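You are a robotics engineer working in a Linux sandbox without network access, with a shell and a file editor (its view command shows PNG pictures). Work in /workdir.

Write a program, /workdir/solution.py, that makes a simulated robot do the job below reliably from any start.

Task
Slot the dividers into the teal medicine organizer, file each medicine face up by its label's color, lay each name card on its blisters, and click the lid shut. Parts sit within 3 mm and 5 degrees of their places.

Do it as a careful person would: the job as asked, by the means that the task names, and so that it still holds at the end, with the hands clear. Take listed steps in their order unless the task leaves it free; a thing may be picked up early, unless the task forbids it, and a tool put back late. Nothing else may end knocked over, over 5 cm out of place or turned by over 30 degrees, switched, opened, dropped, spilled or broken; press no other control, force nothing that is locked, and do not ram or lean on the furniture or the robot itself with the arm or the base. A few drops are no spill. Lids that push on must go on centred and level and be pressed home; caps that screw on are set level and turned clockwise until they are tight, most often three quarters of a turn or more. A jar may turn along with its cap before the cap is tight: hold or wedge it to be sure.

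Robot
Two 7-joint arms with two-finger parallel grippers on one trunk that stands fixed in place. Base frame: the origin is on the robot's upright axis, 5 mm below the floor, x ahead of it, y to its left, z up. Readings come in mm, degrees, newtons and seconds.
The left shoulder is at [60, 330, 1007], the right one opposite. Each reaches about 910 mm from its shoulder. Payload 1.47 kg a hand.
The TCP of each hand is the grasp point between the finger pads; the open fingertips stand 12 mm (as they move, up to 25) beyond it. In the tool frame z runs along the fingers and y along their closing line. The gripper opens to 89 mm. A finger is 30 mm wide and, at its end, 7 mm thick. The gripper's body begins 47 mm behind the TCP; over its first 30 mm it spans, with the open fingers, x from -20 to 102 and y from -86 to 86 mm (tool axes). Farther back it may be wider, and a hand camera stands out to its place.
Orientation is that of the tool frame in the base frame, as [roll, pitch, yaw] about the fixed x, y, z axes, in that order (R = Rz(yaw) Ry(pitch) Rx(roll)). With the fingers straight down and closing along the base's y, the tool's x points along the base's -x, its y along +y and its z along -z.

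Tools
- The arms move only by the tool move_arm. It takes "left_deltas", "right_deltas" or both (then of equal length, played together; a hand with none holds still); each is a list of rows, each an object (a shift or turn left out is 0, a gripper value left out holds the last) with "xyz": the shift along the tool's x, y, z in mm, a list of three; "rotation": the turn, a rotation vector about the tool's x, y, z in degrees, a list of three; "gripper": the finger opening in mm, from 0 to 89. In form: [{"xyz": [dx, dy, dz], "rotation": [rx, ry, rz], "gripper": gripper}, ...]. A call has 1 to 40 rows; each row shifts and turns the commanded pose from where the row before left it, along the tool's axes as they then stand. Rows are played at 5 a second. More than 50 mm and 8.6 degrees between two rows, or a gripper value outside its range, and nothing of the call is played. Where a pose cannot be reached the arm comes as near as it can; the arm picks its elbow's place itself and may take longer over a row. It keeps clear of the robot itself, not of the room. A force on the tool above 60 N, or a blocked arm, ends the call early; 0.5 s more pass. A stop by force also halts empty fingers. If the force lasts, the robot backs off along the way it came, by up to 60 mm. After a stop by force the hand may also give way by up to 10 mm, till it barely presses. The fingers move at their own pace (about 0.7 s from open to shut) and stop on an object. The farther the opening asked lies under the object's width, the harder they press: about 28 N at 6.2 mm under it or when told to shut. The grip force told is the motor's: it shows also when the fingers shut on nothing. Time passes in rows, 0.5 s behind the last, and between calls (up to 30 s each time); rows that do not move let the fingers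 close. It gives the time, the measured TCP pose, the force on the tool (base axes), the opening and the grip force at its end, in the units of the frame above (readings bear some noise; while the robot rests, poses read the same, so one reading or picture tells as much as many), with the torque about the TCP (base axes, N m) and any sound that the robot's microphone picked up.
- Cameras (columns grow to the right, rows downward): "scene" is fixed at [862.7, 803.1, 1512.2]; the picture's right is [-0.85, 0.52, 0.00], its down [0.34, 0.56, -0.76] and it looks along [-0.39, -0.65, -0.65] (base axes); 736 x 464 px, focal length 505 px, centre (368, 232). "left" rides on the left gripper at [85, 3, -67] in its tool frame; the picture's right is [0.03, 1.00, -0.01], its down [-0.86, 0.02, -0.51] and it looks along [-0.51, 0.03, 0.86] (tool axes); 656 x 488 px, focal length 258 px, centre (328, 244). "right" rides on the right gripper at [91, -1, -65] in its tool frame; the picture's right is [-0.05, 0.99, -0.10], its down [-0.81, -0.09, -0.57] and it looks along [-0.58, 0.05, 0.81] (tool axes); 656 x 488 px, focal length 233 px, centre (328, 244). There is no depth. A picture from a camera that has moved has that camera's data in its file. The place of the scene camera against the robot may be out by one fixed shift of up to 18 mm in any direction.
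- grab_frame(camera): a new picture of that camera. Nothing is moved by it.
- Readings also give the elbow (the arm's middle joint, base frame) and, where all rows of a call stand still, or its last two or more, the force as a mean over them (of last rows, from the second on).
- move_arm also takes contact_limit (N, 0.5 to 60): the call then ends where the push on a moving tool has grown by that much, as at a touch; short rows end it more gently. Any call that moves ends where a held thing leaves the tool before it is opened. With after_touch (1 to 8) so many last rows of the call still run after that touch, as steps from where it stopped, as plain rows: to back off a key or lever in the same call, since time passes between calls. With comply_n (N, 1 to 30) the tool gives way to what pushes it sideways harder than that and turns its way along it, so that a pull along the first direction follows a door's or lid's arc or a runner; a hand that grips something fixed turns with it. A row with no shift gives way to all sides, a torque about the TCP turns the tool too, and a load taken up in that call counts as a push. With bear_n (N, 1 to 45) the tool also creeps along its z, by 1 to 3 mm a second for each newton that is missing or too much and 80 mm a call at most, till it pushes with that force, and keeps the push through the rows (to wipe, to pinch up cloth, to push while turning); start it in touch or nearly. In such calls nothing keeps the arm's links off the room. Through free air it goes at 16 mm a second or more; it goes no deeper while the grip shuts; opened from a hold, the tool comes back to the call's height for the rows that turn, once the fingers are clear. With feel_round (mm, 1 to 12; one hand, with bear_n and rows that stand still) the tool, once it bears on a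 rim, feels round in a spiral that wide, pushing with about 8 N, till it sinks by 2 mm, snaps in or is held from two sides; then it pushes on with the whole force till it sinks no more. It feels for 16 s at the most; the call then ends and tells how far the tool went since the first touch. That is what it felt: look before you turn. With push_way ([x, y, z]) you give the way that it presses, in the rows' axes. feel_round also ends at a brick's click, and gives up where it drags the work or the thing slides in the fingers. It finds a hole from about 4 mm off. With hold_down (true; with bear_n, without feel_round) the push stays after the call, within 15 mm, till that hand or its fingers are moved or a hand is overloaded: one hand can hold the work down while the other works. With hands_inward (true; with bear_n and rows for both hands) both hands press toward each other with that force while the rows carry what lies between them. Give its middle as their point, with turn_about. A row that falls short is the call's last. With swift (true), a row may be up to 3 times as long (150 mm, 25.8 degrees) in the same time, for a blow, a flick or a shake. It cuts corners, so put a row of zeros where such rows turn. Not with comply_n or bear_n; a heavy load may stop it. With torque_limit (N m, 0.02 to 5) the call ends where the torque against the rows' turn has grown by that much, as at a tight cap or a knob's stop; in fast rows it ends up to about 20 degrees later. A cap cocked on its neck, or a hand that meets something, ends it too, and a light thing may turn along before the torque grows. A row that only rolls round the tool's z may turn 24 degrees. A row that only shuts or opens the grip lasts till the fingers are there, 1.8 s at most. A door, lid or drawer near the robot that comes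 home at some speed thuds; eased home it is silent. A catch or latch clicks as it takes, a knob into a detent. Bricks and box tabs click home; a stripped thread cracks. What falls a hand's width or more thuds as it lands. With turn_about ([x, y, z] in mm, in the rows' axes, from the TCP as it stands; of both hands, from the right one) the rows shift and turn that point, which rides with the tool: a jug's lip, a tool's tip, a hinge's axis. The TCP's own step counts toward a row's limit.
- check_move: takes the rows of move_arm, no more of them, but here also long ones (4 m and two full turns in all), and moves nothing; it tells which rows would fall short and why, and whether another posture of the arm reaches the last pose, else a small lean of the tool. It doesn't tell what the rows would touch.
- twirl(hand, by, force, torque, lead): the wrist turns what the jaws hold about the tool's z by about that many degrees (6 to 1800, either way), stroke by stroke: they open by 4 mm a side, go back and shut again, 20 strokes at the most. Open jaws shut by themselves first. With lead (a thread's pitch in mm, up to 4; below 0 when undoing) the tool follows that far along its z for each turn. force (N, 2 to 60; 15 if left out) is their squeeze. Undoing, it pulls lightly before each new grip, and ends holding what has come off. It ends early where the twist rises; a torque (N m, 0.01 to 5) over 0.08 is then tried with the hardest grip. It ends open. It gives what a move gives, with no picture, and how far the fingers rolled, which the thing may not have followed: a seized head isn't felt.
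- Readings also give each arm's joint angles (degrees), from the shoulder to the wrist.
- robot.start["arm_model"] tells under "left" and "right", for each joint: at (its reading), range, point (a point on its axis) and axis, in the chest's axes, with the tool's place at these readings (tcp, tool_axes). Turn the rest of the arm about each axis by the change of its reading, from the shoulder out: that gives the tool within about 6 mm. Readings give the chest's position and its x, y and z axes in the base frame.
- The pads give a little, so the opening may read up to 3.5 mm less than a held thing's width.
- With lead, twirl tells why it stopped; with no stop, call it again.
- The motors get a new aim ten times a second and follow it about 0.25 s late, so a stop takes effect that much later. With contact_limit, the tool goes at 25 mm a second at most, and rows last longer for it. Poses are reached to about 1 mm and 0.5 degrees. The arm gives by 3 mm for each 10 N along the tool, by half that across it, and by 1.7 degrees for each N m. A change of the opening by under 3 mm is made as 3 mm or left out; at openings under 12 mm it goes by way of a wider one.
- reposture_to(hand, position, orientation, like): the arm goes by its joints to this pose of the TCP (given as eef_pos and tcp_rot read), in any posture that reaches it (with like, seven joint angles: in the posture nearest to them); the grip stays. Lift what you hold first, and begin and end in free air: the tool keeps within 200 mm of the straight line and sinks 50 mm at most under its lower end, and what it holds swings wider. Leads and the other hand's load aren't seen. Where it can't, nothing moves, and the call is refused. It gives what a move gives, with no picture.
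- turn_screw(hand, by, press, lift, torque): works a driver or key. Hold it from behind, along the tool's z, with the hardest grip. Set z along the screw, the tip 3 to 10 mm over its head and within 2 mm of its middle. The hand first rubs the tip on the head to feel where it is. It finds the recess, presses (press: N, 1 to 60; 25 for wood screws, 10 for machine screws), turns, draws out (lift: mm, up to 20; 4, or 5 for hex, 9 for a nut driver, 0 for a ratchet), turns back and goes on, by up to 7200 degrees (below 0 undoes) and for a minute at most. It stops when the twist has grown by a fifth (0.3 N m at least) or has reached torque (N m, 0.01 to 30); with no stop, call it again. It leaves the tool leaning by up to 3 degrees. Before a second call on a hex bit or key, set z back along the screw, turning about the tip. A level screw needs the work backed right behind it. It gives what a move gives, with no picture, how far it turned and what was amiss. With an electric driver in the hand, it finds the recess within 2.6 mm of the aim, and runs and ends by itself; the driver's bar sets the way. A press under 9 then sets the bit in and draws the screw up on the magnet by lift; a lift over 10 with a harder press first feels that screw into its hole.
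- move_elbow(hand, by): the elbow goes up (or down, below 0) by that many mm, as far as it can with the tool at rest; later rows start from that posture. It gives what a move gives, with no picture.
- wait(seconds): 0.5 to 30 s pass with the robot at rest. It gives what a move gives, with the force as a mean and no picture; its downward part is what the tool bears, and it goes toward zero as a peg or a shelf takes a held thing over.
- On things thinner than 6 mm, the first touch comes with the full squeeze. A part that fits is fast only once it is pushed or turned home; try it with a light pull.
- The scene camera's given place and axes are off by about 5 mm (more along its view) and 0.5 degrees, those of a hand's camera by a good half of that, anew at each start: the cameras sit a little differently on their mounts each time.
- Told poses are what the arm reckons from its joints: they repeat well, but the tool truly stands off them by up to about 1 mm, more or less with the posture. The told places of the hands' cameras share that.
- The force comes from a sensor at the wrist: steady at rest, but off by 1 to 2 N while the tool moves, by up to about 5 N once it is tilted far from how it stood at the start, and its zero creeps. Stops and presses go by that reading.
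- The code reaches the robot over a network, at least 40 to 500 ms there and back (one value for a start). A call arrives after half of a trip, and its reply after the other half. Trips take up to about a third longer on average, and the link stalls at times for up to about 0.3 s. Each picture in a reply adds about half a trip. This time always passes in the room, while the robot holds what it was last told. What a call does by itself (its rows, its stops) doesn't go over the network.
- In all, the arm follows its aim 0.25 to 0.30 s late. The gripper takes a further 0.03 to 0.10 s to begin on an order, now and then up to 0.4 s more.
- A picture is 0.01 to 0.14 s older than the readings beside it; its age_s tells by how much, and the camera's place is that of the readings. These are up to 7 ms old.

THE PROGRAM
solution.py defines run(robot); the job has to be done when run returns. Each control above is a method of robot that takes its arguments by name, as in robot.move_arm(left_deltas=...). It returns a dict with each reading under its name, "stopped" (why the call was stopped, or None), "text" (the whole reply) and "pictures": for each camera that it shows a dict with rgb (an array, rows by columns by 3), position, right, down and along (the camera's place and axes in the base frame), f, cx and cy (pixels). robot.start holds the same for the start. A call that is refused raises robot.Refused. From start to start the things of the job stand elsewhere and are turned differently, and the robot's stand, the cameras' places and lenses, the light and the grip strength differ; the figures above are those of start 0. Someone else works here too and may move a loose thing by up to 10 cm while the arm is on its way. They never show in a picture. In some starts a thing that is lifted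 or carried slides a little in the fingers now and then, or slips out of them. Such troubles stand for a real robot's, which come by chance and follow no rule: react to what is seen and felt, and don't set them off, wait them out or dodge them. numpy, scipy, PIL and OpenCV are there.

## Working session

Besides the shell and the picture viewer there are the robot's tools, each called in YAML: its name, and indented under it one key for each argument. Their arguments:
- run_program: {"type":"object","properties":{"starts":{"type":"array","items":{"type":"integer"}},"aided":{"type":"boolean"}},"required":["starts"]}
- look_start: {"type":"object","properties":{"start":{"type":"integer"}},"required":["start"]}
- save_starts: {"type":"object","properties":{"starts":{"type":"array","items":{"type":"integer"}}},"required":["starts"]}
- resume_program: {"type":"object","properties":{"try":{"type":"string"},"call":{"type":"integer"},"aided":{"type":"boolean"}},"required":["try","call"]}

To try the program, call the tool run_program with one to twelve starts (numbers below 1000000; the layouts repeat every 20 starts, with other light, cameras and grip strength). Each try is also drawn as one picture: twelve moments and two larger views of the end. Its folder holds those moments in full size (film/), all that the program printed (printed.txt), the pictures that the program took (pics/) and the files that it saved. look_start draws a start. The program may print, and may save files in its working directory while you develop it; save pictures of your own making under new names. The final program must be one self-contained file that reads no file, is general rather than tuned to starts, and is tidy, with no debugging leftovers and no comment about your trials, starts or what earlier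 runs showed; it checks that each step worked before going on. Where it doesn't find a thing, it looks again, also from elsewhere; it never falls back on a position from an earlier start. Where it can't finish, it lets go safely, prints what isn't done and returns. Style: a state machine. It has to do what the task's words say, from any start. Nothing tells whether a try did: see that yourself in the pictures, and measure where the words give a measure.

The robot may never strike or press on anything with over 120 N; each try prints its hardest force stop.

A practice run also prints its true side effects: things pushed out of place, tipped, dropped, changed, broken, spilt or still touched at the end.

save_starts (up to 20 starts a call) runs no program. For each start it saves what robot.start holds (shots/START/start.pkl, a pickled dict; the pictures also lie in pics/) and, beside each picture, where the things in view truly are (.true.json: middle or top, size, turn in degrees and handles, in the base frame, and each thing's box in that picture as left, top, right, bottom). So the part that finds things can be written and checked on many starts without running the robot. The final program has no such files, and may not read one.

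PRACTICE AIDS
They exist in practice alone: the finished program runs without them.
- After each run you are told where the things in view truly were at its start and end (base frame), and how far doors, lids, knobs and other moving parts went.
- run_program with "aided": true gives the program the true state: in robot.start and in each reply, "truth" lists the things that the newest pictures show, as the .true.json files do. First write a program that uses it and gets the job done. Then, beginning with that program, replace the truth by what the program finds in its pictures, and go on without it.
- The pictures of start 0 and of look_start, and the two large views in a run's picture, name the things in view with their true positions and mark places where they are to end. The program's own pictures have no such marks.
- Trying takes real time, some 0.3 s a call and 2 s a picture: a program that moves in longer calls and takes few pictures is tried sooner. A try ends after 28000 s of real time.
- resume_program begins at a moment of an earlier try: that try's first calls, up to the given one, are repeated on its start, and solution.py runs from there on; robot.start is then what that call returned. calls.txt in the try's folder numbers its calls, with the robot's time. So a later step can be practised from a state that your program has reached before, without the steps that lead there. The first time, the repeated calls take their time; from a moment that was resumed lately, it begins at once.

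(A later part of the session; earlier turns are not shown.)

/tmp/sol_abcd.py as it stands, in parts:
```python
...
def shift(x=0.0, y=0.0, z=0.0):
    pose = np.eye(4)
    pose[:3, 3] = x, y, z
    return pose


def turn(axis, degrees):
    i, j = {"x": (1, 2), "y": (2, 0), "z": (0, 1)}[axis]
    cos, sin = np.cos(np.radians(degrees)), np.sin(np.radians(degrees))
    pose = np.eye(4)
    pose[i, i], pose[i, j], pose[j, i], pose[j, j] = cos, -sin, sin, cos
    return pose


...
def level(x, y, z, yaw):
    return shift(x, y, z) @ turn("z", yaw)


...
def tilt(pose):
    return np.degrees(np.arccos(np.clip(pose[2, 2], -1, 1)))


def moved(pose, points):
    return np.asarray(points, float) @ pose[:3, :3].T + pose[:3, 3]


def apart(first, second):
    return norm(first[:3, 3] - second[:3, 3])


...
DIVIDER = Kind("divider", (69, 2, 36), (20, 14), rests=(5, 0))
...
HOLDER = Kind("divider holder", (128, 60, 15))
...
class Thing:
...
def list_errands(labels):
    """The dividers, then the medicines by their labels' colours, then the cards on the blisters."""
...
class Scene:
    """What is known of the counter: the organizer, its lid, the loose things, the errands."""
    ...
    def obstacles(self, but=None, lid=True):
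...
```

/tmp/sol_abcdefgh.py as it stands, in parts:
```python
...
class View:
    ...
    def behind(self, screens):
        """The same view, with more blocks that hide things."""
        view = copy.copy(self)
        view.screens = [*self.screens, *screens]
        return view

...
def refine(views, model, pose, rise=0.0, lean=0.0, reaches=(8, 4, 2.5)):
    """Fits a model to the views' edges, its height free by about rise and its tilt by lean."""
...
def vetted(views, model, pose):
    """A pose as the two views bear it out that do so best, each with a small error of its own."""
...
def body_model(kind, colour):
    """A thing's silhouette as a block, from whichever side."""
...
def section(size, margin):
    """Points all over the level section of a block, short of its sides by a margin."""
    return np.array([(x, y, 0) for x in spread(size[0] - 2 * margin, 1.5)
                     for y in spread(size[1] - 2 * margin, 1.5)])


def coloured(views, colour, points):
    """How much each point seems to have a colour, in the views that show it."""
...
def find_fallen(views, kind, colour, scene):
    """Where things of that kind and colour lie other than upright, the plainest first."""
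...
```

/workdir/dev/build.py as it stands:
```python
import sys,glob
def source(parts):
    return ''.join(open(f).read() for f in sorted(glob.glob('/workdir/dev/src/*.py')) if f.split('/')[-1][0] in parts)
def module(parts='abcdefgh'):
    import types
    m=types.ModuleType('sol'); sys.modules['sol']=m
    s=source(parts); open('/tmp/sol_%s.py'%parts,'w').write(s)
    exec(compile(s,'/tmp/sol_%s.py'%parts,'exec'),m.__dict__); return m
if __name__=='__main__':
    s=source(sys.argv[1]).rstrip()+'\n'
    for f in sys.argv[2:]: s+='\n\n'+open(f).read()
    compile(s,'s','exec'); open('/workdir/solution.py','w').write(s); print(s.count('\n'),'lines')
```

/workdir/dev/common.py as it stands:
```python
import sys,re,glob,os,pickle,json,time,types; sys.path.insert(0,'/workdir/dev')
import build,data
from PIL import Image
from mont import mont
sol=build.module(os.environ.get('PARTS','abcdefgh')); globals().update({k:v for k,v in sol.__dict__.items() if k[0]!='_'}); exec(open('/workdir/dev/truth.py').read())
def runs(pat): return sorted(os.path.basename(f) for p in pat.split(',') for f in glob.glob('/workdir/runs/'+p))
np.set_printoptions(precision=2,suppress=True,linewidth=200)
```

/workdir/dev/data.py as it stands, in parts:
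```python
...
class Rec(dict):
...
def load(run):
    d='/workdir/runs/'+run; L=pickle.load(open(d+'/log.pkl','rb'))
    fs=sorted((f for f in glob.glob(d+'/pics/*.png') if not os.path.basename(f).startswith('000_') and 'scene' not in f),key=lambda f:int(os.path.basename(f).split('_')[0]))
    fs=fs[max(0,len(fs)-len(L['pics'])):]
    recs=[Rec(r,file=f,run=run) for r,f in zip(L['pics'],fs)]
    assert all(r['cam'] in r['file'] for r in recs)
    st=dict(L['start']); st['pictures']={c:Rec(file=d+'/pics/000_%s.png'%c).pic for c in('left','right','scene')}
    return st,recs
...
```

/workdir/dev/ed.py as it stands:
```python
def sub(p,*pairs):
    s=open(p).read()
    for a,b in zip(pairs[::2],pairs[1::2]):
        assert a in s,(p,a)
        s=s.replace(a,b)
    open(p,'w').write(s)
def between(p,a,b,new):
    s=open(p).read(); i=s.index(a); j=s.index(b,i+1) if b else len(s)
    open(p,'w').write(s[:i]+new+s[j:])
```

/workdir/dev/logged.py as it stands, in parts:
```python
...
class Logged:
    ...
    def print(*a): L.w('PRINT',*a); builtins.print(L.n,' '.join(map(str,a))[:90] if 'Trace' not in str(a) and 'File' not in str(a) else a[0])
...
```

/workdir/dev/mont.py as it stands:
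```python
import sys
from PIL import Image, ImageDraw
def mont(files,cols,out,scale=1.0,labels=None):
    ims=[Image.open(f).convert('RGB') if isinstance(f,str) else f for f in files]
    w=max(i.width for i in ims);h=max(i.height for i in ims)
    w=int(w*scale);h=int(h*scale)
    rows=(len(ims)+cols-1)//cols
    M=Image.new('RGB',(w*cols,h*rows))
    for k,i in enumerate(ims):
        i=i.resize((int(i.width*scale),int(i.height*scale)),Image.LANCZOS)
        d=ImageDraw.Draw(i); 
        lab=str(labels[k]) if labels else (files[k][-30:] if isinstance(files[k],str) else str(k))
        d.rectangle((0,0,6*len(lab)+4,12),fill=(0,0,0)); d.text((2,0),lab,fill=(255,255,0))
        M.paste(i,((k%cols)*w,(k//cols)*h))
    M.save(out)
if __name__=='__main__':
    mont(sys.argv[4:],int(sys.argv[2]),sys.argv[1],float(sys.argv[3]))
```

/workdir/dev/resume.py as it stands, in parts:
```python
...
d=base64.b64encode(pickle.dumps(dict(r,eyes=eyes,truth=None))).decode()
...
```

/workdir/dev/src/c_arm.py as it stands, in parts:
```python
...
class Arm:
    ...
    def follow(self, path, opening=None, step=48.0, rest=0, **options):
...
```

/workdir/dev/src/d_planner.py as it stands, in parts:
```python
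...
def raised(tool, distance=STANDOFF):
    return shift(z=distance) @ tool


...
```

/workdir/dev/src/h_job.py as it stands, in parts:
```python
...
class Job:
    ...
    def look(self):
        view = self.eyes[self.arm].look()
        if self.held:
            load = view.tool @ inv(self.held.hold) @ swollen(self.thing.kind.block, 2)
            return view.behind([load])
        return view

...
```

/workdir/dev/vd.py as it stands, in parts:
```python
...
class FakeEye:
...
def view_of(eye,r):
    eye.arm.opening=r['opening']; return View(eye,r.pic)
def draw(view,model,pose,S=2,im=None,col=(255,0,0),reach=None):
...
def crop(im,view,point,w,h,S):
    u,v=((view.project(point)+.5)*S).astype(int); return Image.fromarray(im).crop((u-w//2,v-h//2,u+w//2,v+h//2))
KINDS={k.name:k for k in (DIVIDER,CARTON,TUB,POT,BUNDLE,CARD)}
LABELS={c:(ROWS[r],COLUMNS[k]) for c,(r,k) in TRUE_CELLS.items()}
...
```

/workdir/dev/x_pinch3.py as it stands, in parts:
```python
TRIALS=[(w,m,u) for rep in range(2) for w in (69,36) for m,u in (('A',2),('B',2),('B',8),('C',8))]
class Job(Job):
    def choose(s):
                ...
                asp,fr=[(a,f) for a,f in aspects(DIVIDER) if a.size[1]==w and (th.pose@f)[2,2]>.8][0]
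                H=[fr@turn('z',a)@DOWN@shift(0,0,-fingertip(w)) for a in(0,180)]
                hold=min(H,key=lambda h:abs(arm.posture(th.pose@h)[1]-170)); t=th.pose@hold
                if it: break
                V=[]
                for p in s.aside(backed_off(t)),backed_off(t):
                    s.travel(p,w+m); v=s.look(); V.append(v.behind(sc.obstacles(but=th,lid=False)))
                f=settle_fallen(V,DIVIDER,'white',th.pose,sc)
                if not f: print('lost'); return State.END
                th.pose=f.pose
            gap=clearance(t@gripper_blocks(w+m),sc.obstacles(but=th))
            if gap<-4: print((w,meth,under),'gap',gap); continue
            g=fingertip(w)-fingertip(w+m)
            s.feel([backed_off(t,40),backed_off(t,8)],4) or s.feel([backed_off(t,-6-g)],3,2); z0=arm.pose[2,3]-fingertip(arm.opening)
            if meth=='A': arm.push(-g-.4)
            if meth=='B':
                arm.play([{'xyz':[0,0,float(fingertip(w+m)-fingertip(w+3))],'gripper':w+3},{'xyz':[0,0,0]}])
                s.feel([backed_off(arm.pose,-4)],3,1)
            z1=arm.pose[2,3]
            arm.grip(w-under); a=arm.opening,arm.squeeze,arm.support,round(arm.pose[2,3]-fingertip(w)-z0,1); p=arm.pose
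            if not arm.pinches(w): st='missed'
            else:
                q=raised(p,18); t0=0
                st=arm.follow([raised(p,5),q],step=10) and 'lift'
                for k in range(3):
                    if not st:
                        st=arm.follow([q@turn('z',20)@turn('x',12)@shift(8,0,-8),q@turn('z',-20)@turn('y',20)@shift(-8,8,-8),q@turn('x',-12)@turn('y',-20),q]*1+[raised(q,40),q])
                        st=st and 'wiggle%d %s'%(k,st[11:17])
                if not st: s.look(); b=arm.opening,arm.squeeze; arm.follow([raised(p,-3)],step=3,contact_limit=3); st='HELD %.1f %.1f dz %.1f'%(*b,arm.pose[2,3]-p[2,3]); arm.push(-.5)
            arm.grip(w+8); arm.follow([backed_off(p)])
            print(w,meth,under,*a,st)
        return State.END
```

View /workdir/tmp/m.png

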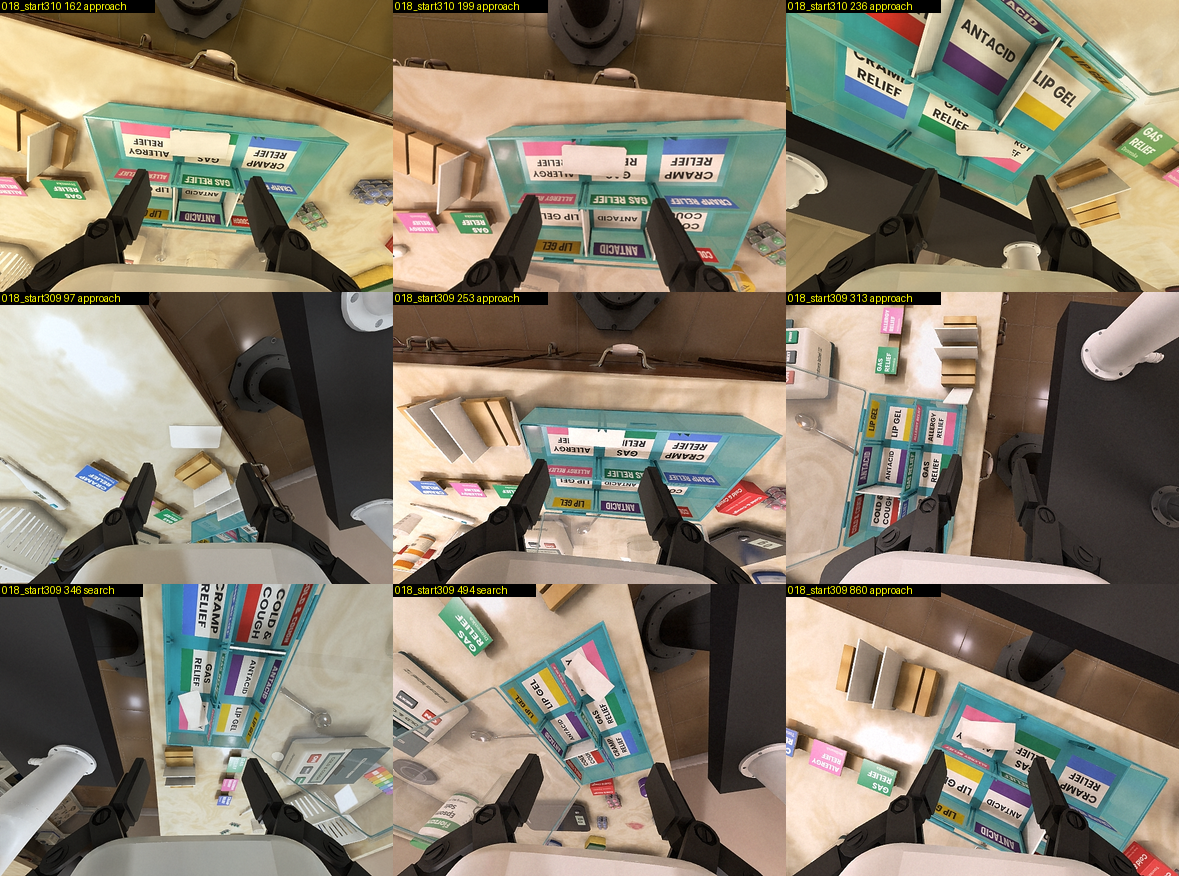

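```bash
cd /workdir && python3 - <<'E'
import sys; sys.path.insert(0,'dev')
from ed import *
sub('dev/data.py',"Rec(file=d+'/pics/000_%s.png'%c).pic for c in('left','right','scene')}","Rec(file=sorted(glob.glob(d+'/pics/*_%s.png'%c))[0]).pic for c in('left','right')}")
E
python3 dev/data.py 3 0.8 020_start309 28 48 65 112 135 137
```

```text
(no output)
```

View /workdir/tmp/m.png

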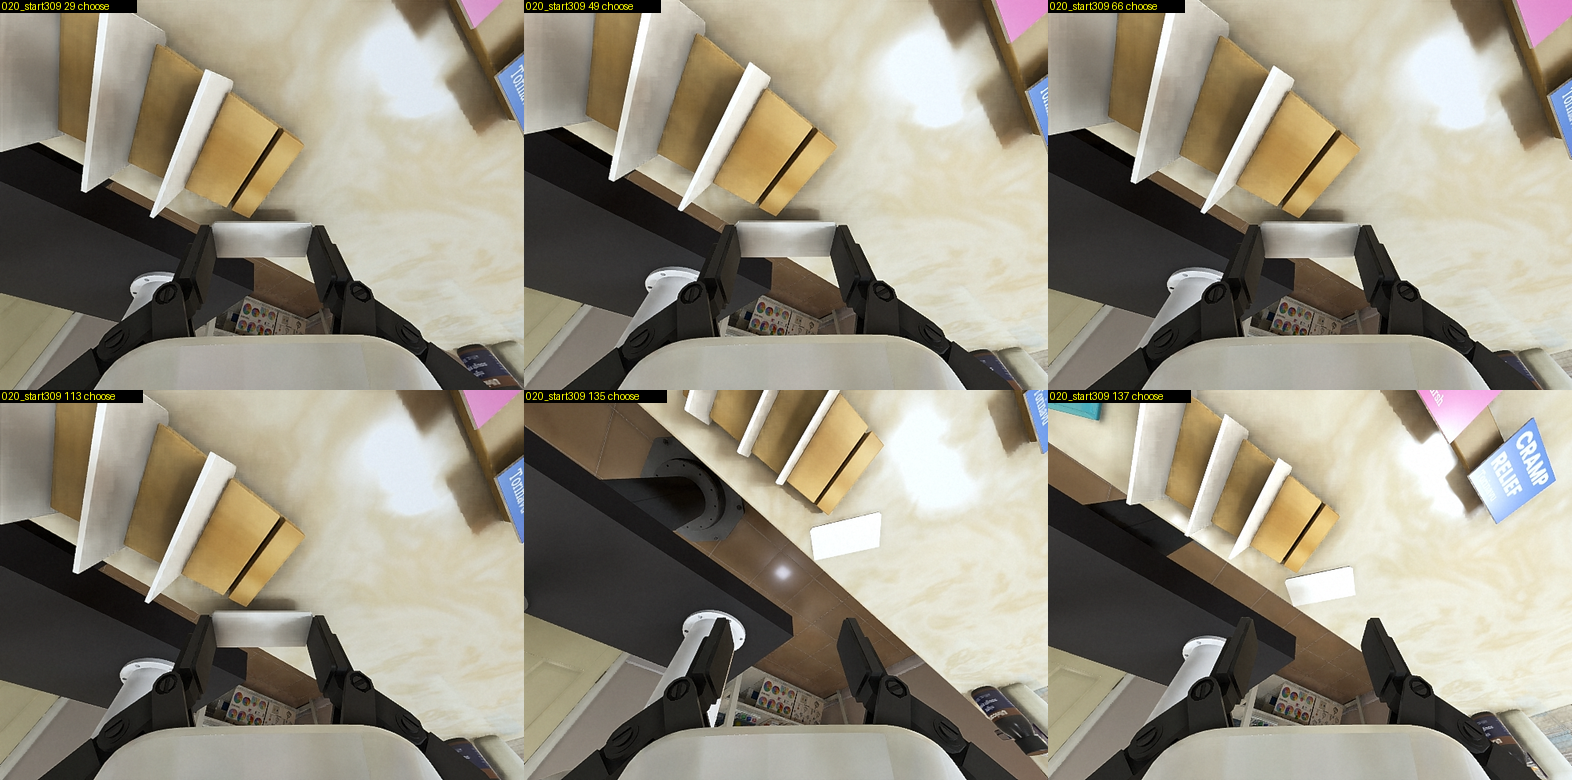

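```bash
cd /workdir && python3 - <<'E'
import sys; sys.path.insert(0,'dev')
from ed import *
sub('dev/x_pinch3.py',"TRIALS=[(w,m,u) for rep in range(2) for w in (69,36) for m,u in (('A',2),('B',2),('B',8),('C',8))]",
"TRIALS=[(w,m,u) for rep in range(3) for w in (69,36) for m,u in (('B',4),('B',2),('C',8),('A',4))]",
"q=raised(p,18); t0=0\n                st=arm.follow([raised(p,5),q],step=10) and 'lift'",
"d=shift(440-p[0,3],-450-p[1,3],0); st=arm.follow([raised(p,5),raised(p,25),raised(d@p,25)],step=15) and 'lift'; p=d@p; q=raised(p,25); th.pose=d@th.pose",
"                if not f: print('lost')","                if not f: f=(find_fallen(V,DIVIDER,'white',sc) or [None])[0]\n                if not f: print('lost')",
"if not st: s.look(); ","if not st: ","+[raised(q,40),q]","+[raised(q,15),q]")
E
python3 dev/resume.py 018_start309 93 CHOOSE dev/x_pinch3.py
```

```text
2032 lines
```

resume_program:
  try: "018_start309"
  call: 93
  aided: true

```text
start 309: the program ran to its end; ended at 417 s after 57 calls; force stops 0; side effects: none; picture: runs/021_start309/film.png
truly, at the start (base frame, mm): teal medicine organizer middle [430.0, -10.0, 844.0], turned -87.0 degrees; white divider middle [384.0, -173.0, 846.0], turned 98.0 degrees; white divider middle [389.0, -205.0, 846.0], turned 98.0 degrees; white divider middle [393.0, -236.0, 846.0], turned 98.0 degrees; white divider middle [398.0, -268.0, 846.0], turned 98.0 degrees; cold and cough carton middle [477.0, 166.0, 835.0], turned -10.0 degrees; antacid tub middle [376.0, 195.0, 839.0], turned -144.0 degrees; lip gel pot middle [362.0, 307.0, 835.0], turned -78.0 degrees; blue blister bundle middle [551.0, 355.0, 834.0], turned 73.0 degrees; cramp relief card middle [529.0, -345.0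, 838.0], turned -85.0 degrees; green blister bundle middle [376.0, 373.0, 834.0], turned -109.0 degrees; gas relief card middle [516.0, -192.0, 838.0], turned -85.0 degrees; pink blister bundle middle [474.0, 242.0, 834.0], turned 90.0 degrees; allergy relief card middle [523.0, -268.0, 838.0], turned -85.0 degrees; divider holder middle [391.0, -221.0, 831.0], turned -82.0 degrees; teal medicine organizer lid middle [551.0, -5.0, 934.0], turned to 122.0 degrees (shut 0.0, open 122.0)
truly, at the end (base frame, mm): teal medicine organizer middle [430.0, -10.0, 844.0], turned -87.0 degrees; white divider middle [384.0, -173.0, 846.0], turned 98.0 degrees; white divider middle [389.0, -205.0, 846.0], turned 98.0 degrees; white divider middle [393.0, -235.0, 846.0], turned 98.0 degrees; white divider middle [447.0, -465.0, 824.0], turned 112.0 degrees; cold and cough carton middle [477.0, 166.0, 835.0], turned -10.0 degrees; antacid tub middle [376.0, 195.0, 839.0], turned -144.0 degrees; lip gel pot middle [362.0, 307.0, 835.0], turned -78.0 degrees; blue blister bundle middle [551.0, 355.0, 834.0], turned 73.0 degrees; cramp relief card middle [529.0, -345.0, 838.0], turned -85.0 degrees; green blister bundle middle [376.0, 373.0, 834.0], turned -109.0 degrees; gas relief card middle [516.0, -192.0, 838.0], turned -85.0 degrees; pink blister bundle middle [474.0, 242.0, 834.0], turned 90.0 degrees; allergy relief card middle [523.0, -268.0, 838.0], turned -85.0 degrees; card rest middle [523.0, -268.0, 830.0], turned -85.0 degrees; softgel blister middle [626.0, -537.0, 827.0], turned -114.0 degrees
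truly, parts that move: teal medicine organizer lid turns from 0 (shut) to 122 (open) degrees: 122 at the start, 122 to 122 on the way, 122 at the end
19 69 B 4 69.1 20.5 2.8 -0.2 HELD 69.1 20.7 dz 0.1
37 69 B 2 69.1 3.5 2.4 -0.2 HELD 69.1 3.7 dz 0.1
50 69 C 8 69.1 20.9 6.2 -0.2 wiggle1 row 18
54 lost
54 Not done: white divider, white divider, white divider, white divider, red carton, purple t
END n13 bln 431.6 whd 418.6 yep 405.4 yaw 22 tilt 90
```

```bash
cd /workdir && cat dev/vd.py; cat dev/t_fallen2.py; cat dev/src/e_views.py
```

```text
from common import *
class FakeEye:
    def __init__(s,st,name):
        s.arm=Arm(types.SimpleNamespace(start=st),name); s.told_mount=inv(s.arm.pose)@camera_pose(st['pictures'][name]); s.mount=s.told_mount.copy(); s.gains=np.ones(3)
def view_of(eye,r):
    eye.arm.opening=r['opening']; return View(eye,r.pic)
def draw(view,model,pose,S=2,im=None,col=(255,0,0),reach=None):
    if im is None: im=cv2.resize(view.rgb.astype(np.uint8),None,fx=S,fy=S,interpolation=cv2.INTER_CUBIC)
    def dot(p,c): cv2.circle(im,tuple(np.round(((p+.5)*S-.5)*16).astype(int).tolist()),14,c,-1,cv2.LINE_AA,4)
    for patch,o in (model.outlines(view,pose) if model else []):
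        for p in view.project(moved(pose,o[0])): dot(p,col)
    if reach:
        e=find_edges(view,model,pose,reach)
        for p,w in zip(e.pixels,e.weights):
            if w>.3: dot(p,(0,255,0))
    return im
def crop(im,view,point,w,h,S):
    u,v=((view.project(point)+.5)*S).astype(int); return Image.fromarray(im).crop((u-w//2,v-h//2,u+w//2,v+h//2))
KINDS={k.name:k for k in (DIVIDER,CARTON,TUB,POT,BUNDLE,CARD)}
LABELS={c:(ROWS[r],COLUMNS[k]) for c,(r,k) in TRUE_CELLS.items()}
def scene_of(r,B):
    return Scene(box=B,lid=r['lid'],labels=LABELS,errands=[Errand(KINDS[k],c,seat,0,done) for k,c,seat,done in r['errands']])
def held_screen(r):
    return [r['tool']@inv(r['hold'])@swollen(KINDS[r['errands'][r['errand']][0]].block,2)] if r['holding'] else []
def eyes_of(run,st):
    MO=pickle.load(open('/workdir/tmp/mounts2.pkl','rb')); E={}
    for name in('left','right'): e=E[name]=FakeEye(st,name); e.mount,e.gains,_=MO[run,name]
    return E
def target(r):
    k,c=r['errands'][r['errand']][:2]; k=KINDS[k]; T=[t for t in true_things(r['truth']) if t.kind is k and t.colour==c]
    ref=r['thing'] if r['state']=='approach' else r['tool'] if r['holding'] else r['box']@r['errands'][r['errand']][2]
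    return min(T,key=lambda t:apart(t.pose,ref)) if T else None
def own_eyes(run,st,recs):
    E={}
    for name in('left','right'):
        e=E[name]=Eye(types.SimpleNamespace(start=st),Arm(types.SimpleNamespace(start=st),name))
        V=[view_of(e,r) for r in recs if r['state']=='survey' and r['cam']==name][:3]
        e.find_mount(V); e.balance(V[0],find_organizer(V[0]).pose)
    return E
def topdown(view,pose,half=60,S=3):
    g=np.arange(-half,half,1/S); P=np.stack(np.broadcast_arrays(-g[:,None],-g[None,:],0),-1)
    return Image.fromarray(np.clip(sample(view.rgb,view.project(moved(pose,P)))*view.eye.gains,0,255).astype(np.uint8))
from t_fallen import *
def two(a):
    V,sc,U=case(*a); F=[u for u in U if u.kind is DIVIDER and u.tilt>=10]; t0=time.time(); m=body_model(DIVIDER,'')
    T=find_fallen(V,DIVIDER,'white',sc); s='%s %d %.0fs n=%d '%(a[0][9:],a[1],time.time()-t0,len(F)); ims=[]
    for t in T:
        N=nearest(V,t.pose,5); u=min(F,key=lambda u:apart(u.pose,t.pose),default=None); s+='| %.2f sq%.2f '%(t.rating,squareness(N,t.pose))+('d%.0f t%.0f/%d '%(apart(u.pose,t.pose),tilt(t.pose),u.tilt) if u else '')
        w=max(N,key=lambda v:abs(unit((inv(t.pose)@v.camera)[:3,3])[1]))
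        ims.append((topdown(w,t.pose@turn('x',90)@turn('z',90),42,2.5),'%s %.2f'%(a[0][9:],t.rating)))
    return s,ims
if __name__=='__main__':
    cv2.setNumThreads(1); R=Pool(2).map(two,CASES,1); print('\n'.join(r[0] for r in R)); I=sum((r[1] for r in R),[])
    mont([i[0] for i in I],7,'/workdir/tmp/m.png',1,[i[1] for i in I])
# --------------------------------------------------------------------------
# Pictures
# --------------------------------------------------------------------------

# The middle and half width of each colour's hue, and the saturations over which it sets in.
HUES = {"red": (-1, 16, 0.2, 0.55), "yellow": (50, 12, 0.3, 0.7), "green": (143, 27, 0.1, 0.3),
        "teal": (178, 30, 0.08, 0.25), "blue": (222, 20, 0.14, 0.36),
        "purple": (266, 28, 0.1, 0.35), "pink": (331, 22, 0.1, 0.32), "wood": (28, 14, 0.25, 0.5)}
ANY = "any"         # stands for a face that is just brighter or darker than what is round it
FAINT = "faint"     # the same for a white face, where a slight difference has to do


def ramp(values, zero, one):
    return np.clip((values - zero) / (one - zero), 0, 1)


def neutralizing(colours):
    """The gains that make some colours gray on the whole, the dark and the glaring left out."""
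    total = colours[np.abs(colours.max(axis=1) - 165.0) < 75].sum(axis=0) + 1000.0
    return total.mean() / total


def disc(width):
    return cv2.getStructuringElement(cv2.MORPH_ELLIPSE, (width, width))


def sample(image, pixels):
    """An image's values between its pixels."""
    rows = pixels.reshape(-1, pixels.shape[-2], 2).astype(np.float32)
    values = cv2.remap(image, rows, None, cv2.INTER_LINEAR, borderMode=cv2.BORDER_REPLICATE)
    return values.reshape(pixels.shape[:-1] + image.shape[2:])


def likeness(rgb, colour):
    """How much each pixel is of a colour, from 0 to 1; for ANY, how bright it is."""
    hue, saturation, value = cv2.split(cv2.cvtColor(rgb, cv2.COLOR_RGB2HSV))
    if colour == ANY:
        return ramp(value, 40, 240)
    if colour == FAINT:
        return rgb.min(axis=2) / 50
    if colour == "blank":
        smooth = np.log(cv2.GaussianBlur(rgb.min(axis=2), (0, 0), 0.8) + 40)
        relief = cv2.morphologyEx(smooth, cv2.MORPH_GRADIENT, disc(5))
        return ramp(saturation, 0.4, 0.05) * ramp(value, 40, 100) * ramp(relief, 0.08, 0.025)
    if colour == "black":
        return ramp(value, 115, 35)
    if colour == "white":
        return ramp(saturation, 0.36, 0.1) * ramp(value, 40, 140)
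    if colour == "white line":
        whiteness = rgb.min(axis=2)
        ridge = cv2.morphologyEx(whiteness, cv2.MORPH_TOPHAT, disc(9))
        return ramp(ridge / (whiteness + 30), 0.02, 0.25) ** 0.7 * likeness(rgb, "white")
    if colour == "teal line":
        coolness = np.log((rgb[..., 1] + rgb[..., 2] + 40) / (2 * rgb[..., 0] + 40))
        return ramp(cv2.morphologyEx(coolness, cv2.MORPH_TOPHAT, disc(15)), 0.03, 0.2)
    middle, half_width, pale, full = HUES[colour]
    return (ramp(np.abs(wrap(hue - middle)), half_width + 5, half_width - 5)
            * ramp(saturation, pale, full) * ramp(saturation * value, 8, 20))


class View:
    """A hand camera's picture, with the hand as it stood."""

    def __init__(self, eye, picture):
        self.eye, self.rgb = eye, picture["rgb"].astype(np.float32)
        self.focal, self.centre = picture["f"], np.array([picture["cx"], picture["cy"]]) - 0.5
        self.tool, self.opening = camera_pose(picture) @ inv(eye.told_mount), eye.arm.opening
        self.screens = [*self.tool @ swollen(gripper_blocks(self.opening)[:10], 2)]
        self.tints = {}

    @property
    def camera(self):
        return self.tool @ self.eye.mount

    def project(self, points):
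        seen = moved(inv(self.camera), points)
        return seen[..., :2] / np.maximum(seen[..., 2:], 1) * self.focal + self.centre

    def lift(self, pixels, height):
        """Where the rays through pixels meet a level plane."""
        camera, slopes = self.camera, (np.asarray(pixels) - self.centre) / self.focal
        rays = slopes @ camera[:3, :2].T + camera[:3, 2]
        return camera[:3, 3] + rays * (height - camera[2, 3]) / np.minimum(rays[..., 2:], -0.05)

    def behind(self, screens):
        """The same view, with more blocks that hide things."""
        view = copy.copy(self)
        view.screens = [*self.screens, *screens]
        return view

    def shows(self, points):
        """Which points are in the picture, and behind neither the gripper nor a screen."""
        framed = (np.abs(self.project(points) - self.centre) < self.centre - 4).all(axis=-1)
        inverse = inv(np.reshape(self.screens, (-1, 4, 4)))
        start = (inverse @ self.camera[:, 3])[:, :3, None]
        way = inverse[:, :3, :3] @ (points - self.camera[:3, 3]).T + 1e-9
        crossings = (-1 - start) / way, (1 - start) / way
        enter, leave = np.minimum(*crossings).max(axis=1), np.maximum(*crossings).min(axis=1)
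        return framed & ~((0 < enter) & (enter < np.minimum(leave, 0.98))).any(axis=0)

    def tint(self, colour):
        if colour not in self.tints:
            rgb = cv2.GaussianBlur(self.rgb, (0, 0), 0.7) * np.float32(self.eye.gains)
            self.tints[colour] = np.float32(likeness(rgb, colour))
        return self.tints[colour]


def camera_pose(picture):
    pose = shift(*picture["position"])
    axes = np.transpose([picture["right"], picture["down"], picture["along"]])
    pose[:3, :3] = Rotation.from_matrix(axes).as_matrix()
    return pose


class Patch:
    """A prism of one colour, hanging from the middle of its top face; flat if it has no depth."""

    def __init__(self, colour, frame, size, round=False, spacing=2.5, sides=range(4)):
        self.colour, self.frame, self.size = colour, frame, (*size, 0)[:3]
        if round:
            angles = np.linspace(0, 2 * np.pi, int(np.pi * size[0] / spacing), endpoint=False)
            self.normals = np.stack([np.cos(angles), np.sin(angles), 0 * angles], axis=1)
            self.points = self.normals * size[0] / 2
        else:
            rim = [(turn("z", 90 * side)[:3, :3], size[side % 2] / 2, along)
                   for side in sides for along in spread(size[1 - side % 2], spacing)]
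            self.normals = np.array([axes[:, 0] for axes, _, _ in rim])
            self.points = np.array([axes @ (out, along, 0) for axes, out, along in rim])

    def excess(self, inside, outside):
        return np.abs(inside - outside) if self.colour in (ANY, FAINT) else inside - outside

    def outline(self, eye):
        """Points of its silhouette as seen from eye, with the ways out of it and along it."""
        eye = moved(inv(self.frame), eye)
        facing = ((eye - self.points) * self.normals).sum(axis=1) > 0
        points = self.points - np.outer(facing, (0, 0, self.size[2]))
        axes, count = self.frame[:3, :3].T, len(points) * (eye[2] > 0.2 * norm(eye))
        return np.array([moved(self.frame, points), self.normals @ axes,
                         np.cross((0, 0, 1), self.normals) @ axes])[:, :count]


def spread(length, spacing):
    """Places at about that spacing along a stretch that lies evenly about zero."""
    count = max(1, round(length / spacing))
    return ((np.arange(count) + 0.5) / count - 0.5) * length


@dataclass
class Model:
    """What a thing looks like: its patches, and the blocks of its own that may hide them."""
    patches: list
    blocks: tuple = ()

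    def outlines(self, view, pose):
        """Each patch, with as much of its outline as the view shows."""
        eye = moved(inv(pose), view.camera[:3, 3])
        view = view.behind([pose @ part for part in self.blocks])
        for patch in self.patches:
            outline = patch.outline(eye)
            outline = outline[:, view.shows(moved(pose, outline[0]))]
            if outline.size:
                yield patch, outline


@dataclass
class Edges:
    """Points of a model, and the edges that were found for them in a view."""
    view: View
    points: np.ndarray
    pixels: np.ndarray
    normals: np.ndarray
    weights: np.ndarray

    def misses(self, pose):
        return ((self.view.project(moved(pose, self.points)) - self.pixels) * self.normals).sum(1)


def find_edges(view, model, pose, reach):
    """Looks across a model's outline, reach pixels each way, for where its colour ends."""
    found = [(np.zeros((0, 3)), np.zeros((0, 2)), np.zeros((0, 2)), np.zeros(0))]
    steps = np.arange(-reach - 2, reach + 2.1, 0.5)
    for patch, (points, outward, along) in model.outlines(view, pose):
        pixels, beyond, ahead = view.project(moved(pose, [points, points + outward, points + along]))
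        normals = unit(ahead - pixels) @ ((0, 1), (-1, 0))
        normals *= np.sign(((beyond - pixels) * normals).sum(axis=1, keepdims=True))
        lines = pixels[:, None] + steps[:, None] * normals[:, None]
        tint, rgb = sample(view.tint(patch.colour), lines), sample(view.rgb, lines)
        drop = np.clip(2 * patch.excess(tint[:, :-8], tint[:, 8:]), 0, 1)
        slope = norm(rgb[:, 3:-5] - rgb[:, 5:-3], axis=-1)
        rating = drop * np.sqrt(slope) * (1 - 0.6 * np.abs(steps[4:-4]) / reach)
        peaks = slope[:, 1:-1] >= np.maximum(slope[:, :-2], slope[:, 2:])
        rows, best = np.arange(len(points)), (rating[:, 1:-1] * peaks).argmax(axis=1)
        before, peak, after = (slope[rows, best + i] for i in range(3))
        offsets = steps[best + 5] + 0.25 * np.clip(
            (after - before) / (2 * peak - before - after + 1e-6), -1, 1)
        found.append((points, pixels + offsets[:, None] * normals, normals,
                      drop[rows, best + 1] * peaks[rows, best]))
    return Edges(view, *map(np.concatenate, zip(*found)))


def contrast(views, model, pose, margin, offsets=((0, 0, 0),)):
    """For offsets from a pose: how much more colour lies inside the outline than outside."""
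    total, count = np.zeros(len(offsets)), 10
    for view in views:
        for patch, (points, outward, _) in model.outlines(view, pose):
            inside, outside = (
                sample(view.tint(patch.colour),
                       view.project(moved(pose, points + way * outward) + np.array(offsets)[:, None]))
                for way in (-min(margin, min(patch.size[:2]) / 2), margin))
            total += patch.excess(inside, outside).sum(axis=1)
            count += len(points)
    return total / count


def search(views, model, guesses, span, step):
    """The pose with the best contrast on a grid about any of the guesses."""
    grid = np.arange(-span, span + 0.1, step)
    offsets = np.array([(x, y, 0) for x in grid for y in grid])
    ratings = np.array([contrast(views, model, guess, max(step, 2.5), offsets)
                        for guess in guesses])
    guess, offset = np.unravel_index(ratings.argmax(), ratings.shape)
    return shift(*offsets[offset]) @ guesses[guess]


def softened(misses, reach):
    """Misses in pixels, such that their squares grow ever more slowly beyond a part of reach."""
    return np.sign(misses) * np.sqrt(np.log1p((4 * misses / reach) ** 2))


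@dataclass
class Fit:
    pose: np.ndarray
    share: float    # of the visible outline that lies on edges
    count: int      # of such outline points
    rating: float = 0.0


def refine(views, model, pose, rise=0.0, lean=0.0, reaches=(8, 4, 2.5)):
    """Fits a model to the views' edges, its height free by about rise and its tilt by lean."""
    def posed(change):
        turned = spin(change[3:] * (lean, lean, 1))
        turned[:3, 3] = pose[:3, 3] + change[:3] * (1, 1, rise)
        return turned @ shift(*-pose[:3, 3]) @ pose

    change = np.zeros(6)
    for reach in reaches:
        edges = [find_edges(view, model, posed(change), reach) for view in views]
        change = least_squares(
            lambda change: np.concatenate(
                [change * (0.05, 0.05, 3, 3, 3, 0.05)]
                + [e.weights * softened(e.misses(posed(change)), reach) for e in edges]),
            change, max_nfev=12).x
    hits = np.concatenate([(e.weights > 0.3) & (np.abs(e.misses(posed(change))) < 1.5) for e in edges])
    return Fit(posed(change), hits.sum() / max(len(hits), 1), hits.sum())


def vetted(views, model, pose):
    """A pose as the two views bear it out that do so best, each with a small error of its own."""
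    fits = [refine([view], model, pose, reaches=(4, 2.5)) for view in views]
    for view, fit in zip(views, fits):
        fit.rating = fit.share * contrast([view], model, fit.pose, 2.5)[0]
    first, second = sorted(fits + [Fit(pose, 0, 0)] * 2, key=lambda fit: -fit.rating)[:2]
    return Fit(pose, (first.share + second.share) / 2, first.count + second.count,
               (first.rating + second.rating) / 2)


class Eye:
    """A hand's camera, with its place on the hand and its white balance."""

    def __init__(self, robot, arm):
        self.robot, self.arm = robot, arm
        picture = robot.start["pictures"][arm.name]
        self.mount = self.told_mount = inv(arm.pose) @ camera_pose(picture)
        self.gains = neutralizing(picture["rgb"].reshape(-1, 3)) ** 0.65
        self.first = View(self, picture)

    def look(self):
        return View(self, self.robot.grab_frame(camera=self.arm.name)["pictures"][self.arm.name])

    def find_mount(self, views):
        """Corrects the camera's place by where the views show the wide open fingers."""
        view = copy.copy(views[0])
        view.rgb, view.screens, view.tints = np.max([v.rgb for v in views], axis=0), [], {}
        fit = refine([view], finger_model(view.opening), view.tool, rise=30, reaches=(16, 10, 5, 2.5))
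        if fit.share > 0.8:
            self.mount = inv(fit.pose) @ view.camera
        return fit.share > 0.8

    def balance(self, view, box):
        """Takes the black and white parts of the floor labels for neutral."""
        points = moved(box, [(x + 13.5 + a, y + b, FLOOR) for x in ROWS for y in COLUMNS
                             for a in spread(27, 1.5) for b in spread(54, 1.5)])
        points = points[view.behind(box @ swollen(ORGANIZER, 3)).shows(points)]
        self.gains, view.tints = neutralizing(sample(view.rgb, view.project(points))), {}
```

```bash
cd /workdir/dev && cat >> vd.py <<'E'
KINDS['divider holder']=HOLDER
def views_at(run,ns):
    """views and the scene of the pictures numbered ns"""
    st,recs=load(run); R={r['n']:r for r in recs}; V=[]
    for n in ns:
        r=R[n]; e=FakeEye(st,r['cam']); e.mount,e.gains=r['eyes'][r['cam']]; V.append(view_of(e,r))
    sc=Scene(box=r['box'],lid=r['lid'],labels=LABELS,errands=list_errands(LABELS),things=[Thing(KINDS[k],c,p) for k,c,p in r['things']])
    for e,q in zip(sc.errands,r['errands']): e.done=q[3]
    return V,sc,r
E
cat > t_lost.py <<'E'
from vd import *
C=[('021_start309',(52,54),(447,-465,824,112)),('020_start309',(135,137),(370,-322,824,56)),('018_start309',(65,67),None),('018_start309',(158,160),None),('018_start309',(278,280),None)]
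ims=[];m=body_model(DIVIDER,'white')
for run,ns,t in C:
    V,sc,r=views_at(run,ns); P=r['thing'] if t is None else level(*t[:3],t[3]+90)@turn('x',90)
    th=min(sc.things,key=lambda x:apart(x.pose,r['thing'])); V=[v.behind(sc.obstacles(but=th,lid=False)) for v in V]
    p=refine(V,m,P,rise=30,lean=30,reaches=(8,6,4,2.5)).pose; f=vetted(V,m,p); fr,size=DIVIDER.broadside
    print(run,ns,np.round(P[:3,3]),round(tilt(P)),np.round(p[:3,3]),round(tilt(p)),'%.2f %d fill %.2f'%(f.share,f.count,coloured(V,'blank',moved(p@fr,section(size,3))).mean()),[ (x['centre'],x['tilt']) for x in r['truth'] or [] if x['name']=='white divider' and x['tilt']>5])
    for v in V: ims.append(crop(draw(v,m,p,reach=2.5),v,p[:3,3],360,300,2))
mont(ims,4,'/workdir/tmp/m.png',1)
E
python3 t_lost.py
```

```text
Traceback (most recent call last):
  File "/workdir/dev/t_lost.py", line 5, in <module>
    V,sc,r=views_at(run,ns); P=r['thing'] if t is None else level(*t[:3],t[3]+90)@turn('x',90)
           ~~~~~~~~^^^^^^^^
  File "/workdir/dev/vd.py", line 46, in views_at
    st,recs=load(run); R={r['n']:r for r in recs}; V=[]
            ^^^^
NameError: name 'load' is not defined. Did you mean: 'float'?
```

View /workdir/tmp/m.png

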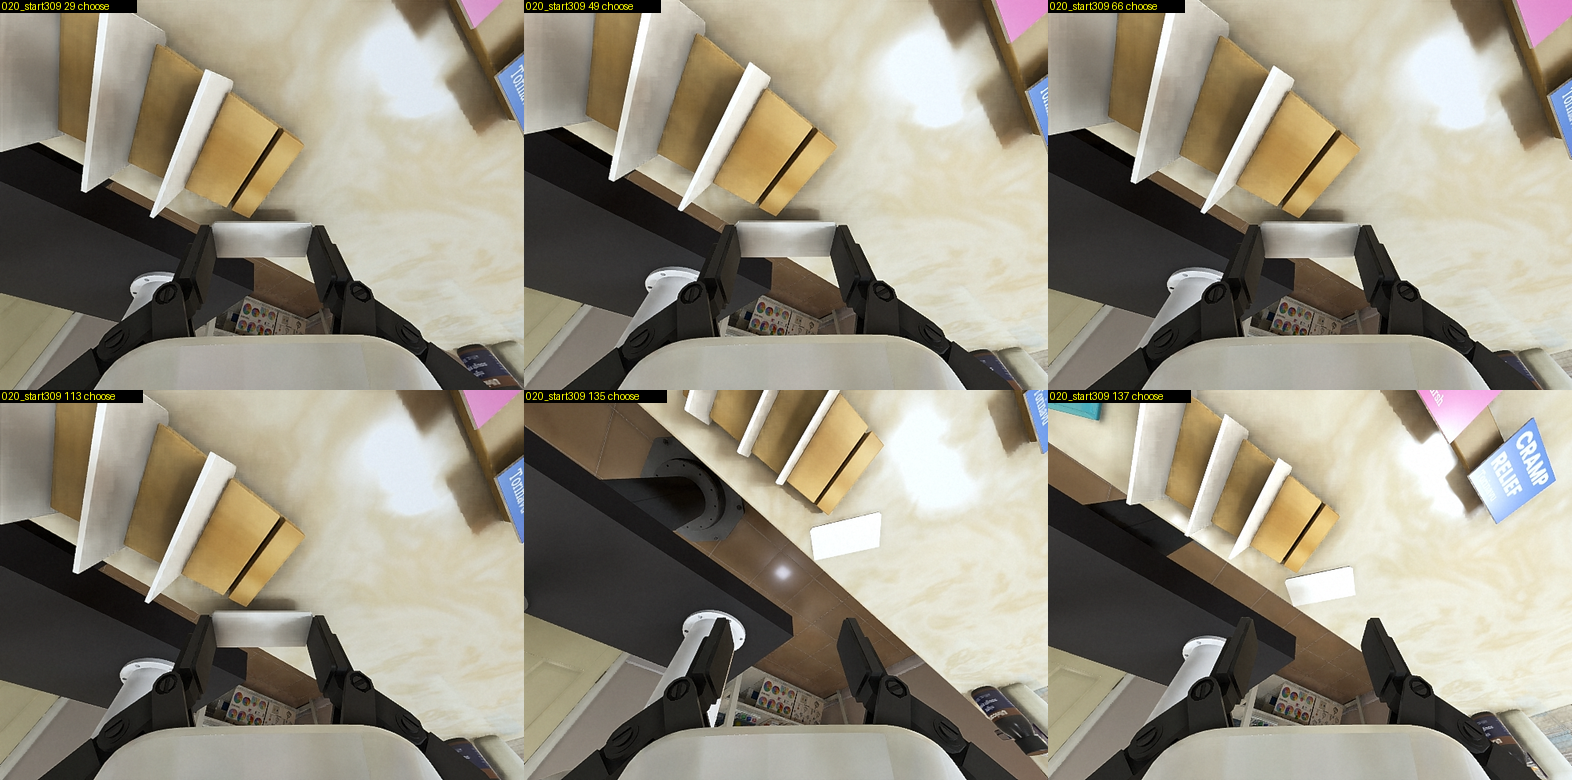

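```bash
cd /workdir/dev && cat common.py; sed -i 's/^from common import \*/from common import *\nfrom data import load\nfrom mont import mont/' vd.py; python3 t_lost.py
```

```text
import sys,re,glob,os,pickle,json,time,types; sys.path.insert(0,'/workdir/dev')
import build,data
from PIL import Image
from mont import mont
sol=build.module(os.environ.get('PARTS','abcdefgh')); globals().update({k:v for k,v in sol.__dict__.items() if k[0]!='_'}); exec(open('/workdir/dev/truth.py').read())
def runs(pat): return sorted(os.path.basename(f) for p in pat.split(',') for f in glob.glob('/workdir/runs/'+p))
np.set_printoptions(precision=2,suppress=True,linewidth=200)
021_start309 (52, 54) [ 447. -465.  824.] 90 [ 435. -467.  820.] 83 0.25 31 fill 0.68 [([393.0, -235.0, 846.0], 7), ([447.0, -465.0, 824.0], 90)]
020_start309 (135, 137) [ 370. -322.  824.] 90 [ 370. -322.  823.] 87 0.98 164 fill 0.98 [([394.0, -235.0, 846.0], 7), ([370.0, -322.0, 824.0], 90)]
018_start309 (65, 67) [488. -18. 845.] 0 [490. -12. 842.] 6 0.78 131 fill 0.08 [([393.0, -235.0, 846.0], 7), ([366.0, -313.0, 824.0], 90)]
018_start309 (158, 160) [488. -16. 844.] 0 [490. -12. 842.] 7 0.79 133 fill 0.08 [([393.0, -235.0, 846.0], 7), ([373.0, -138.0, 853.0], 90)]
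018_start309 (278, 280) [488. -17. 845.] 0 [491. -12. 842.] 9 0.77 130 fill 0.09 [([373.0, -143.0, 850.0], 90)]
```

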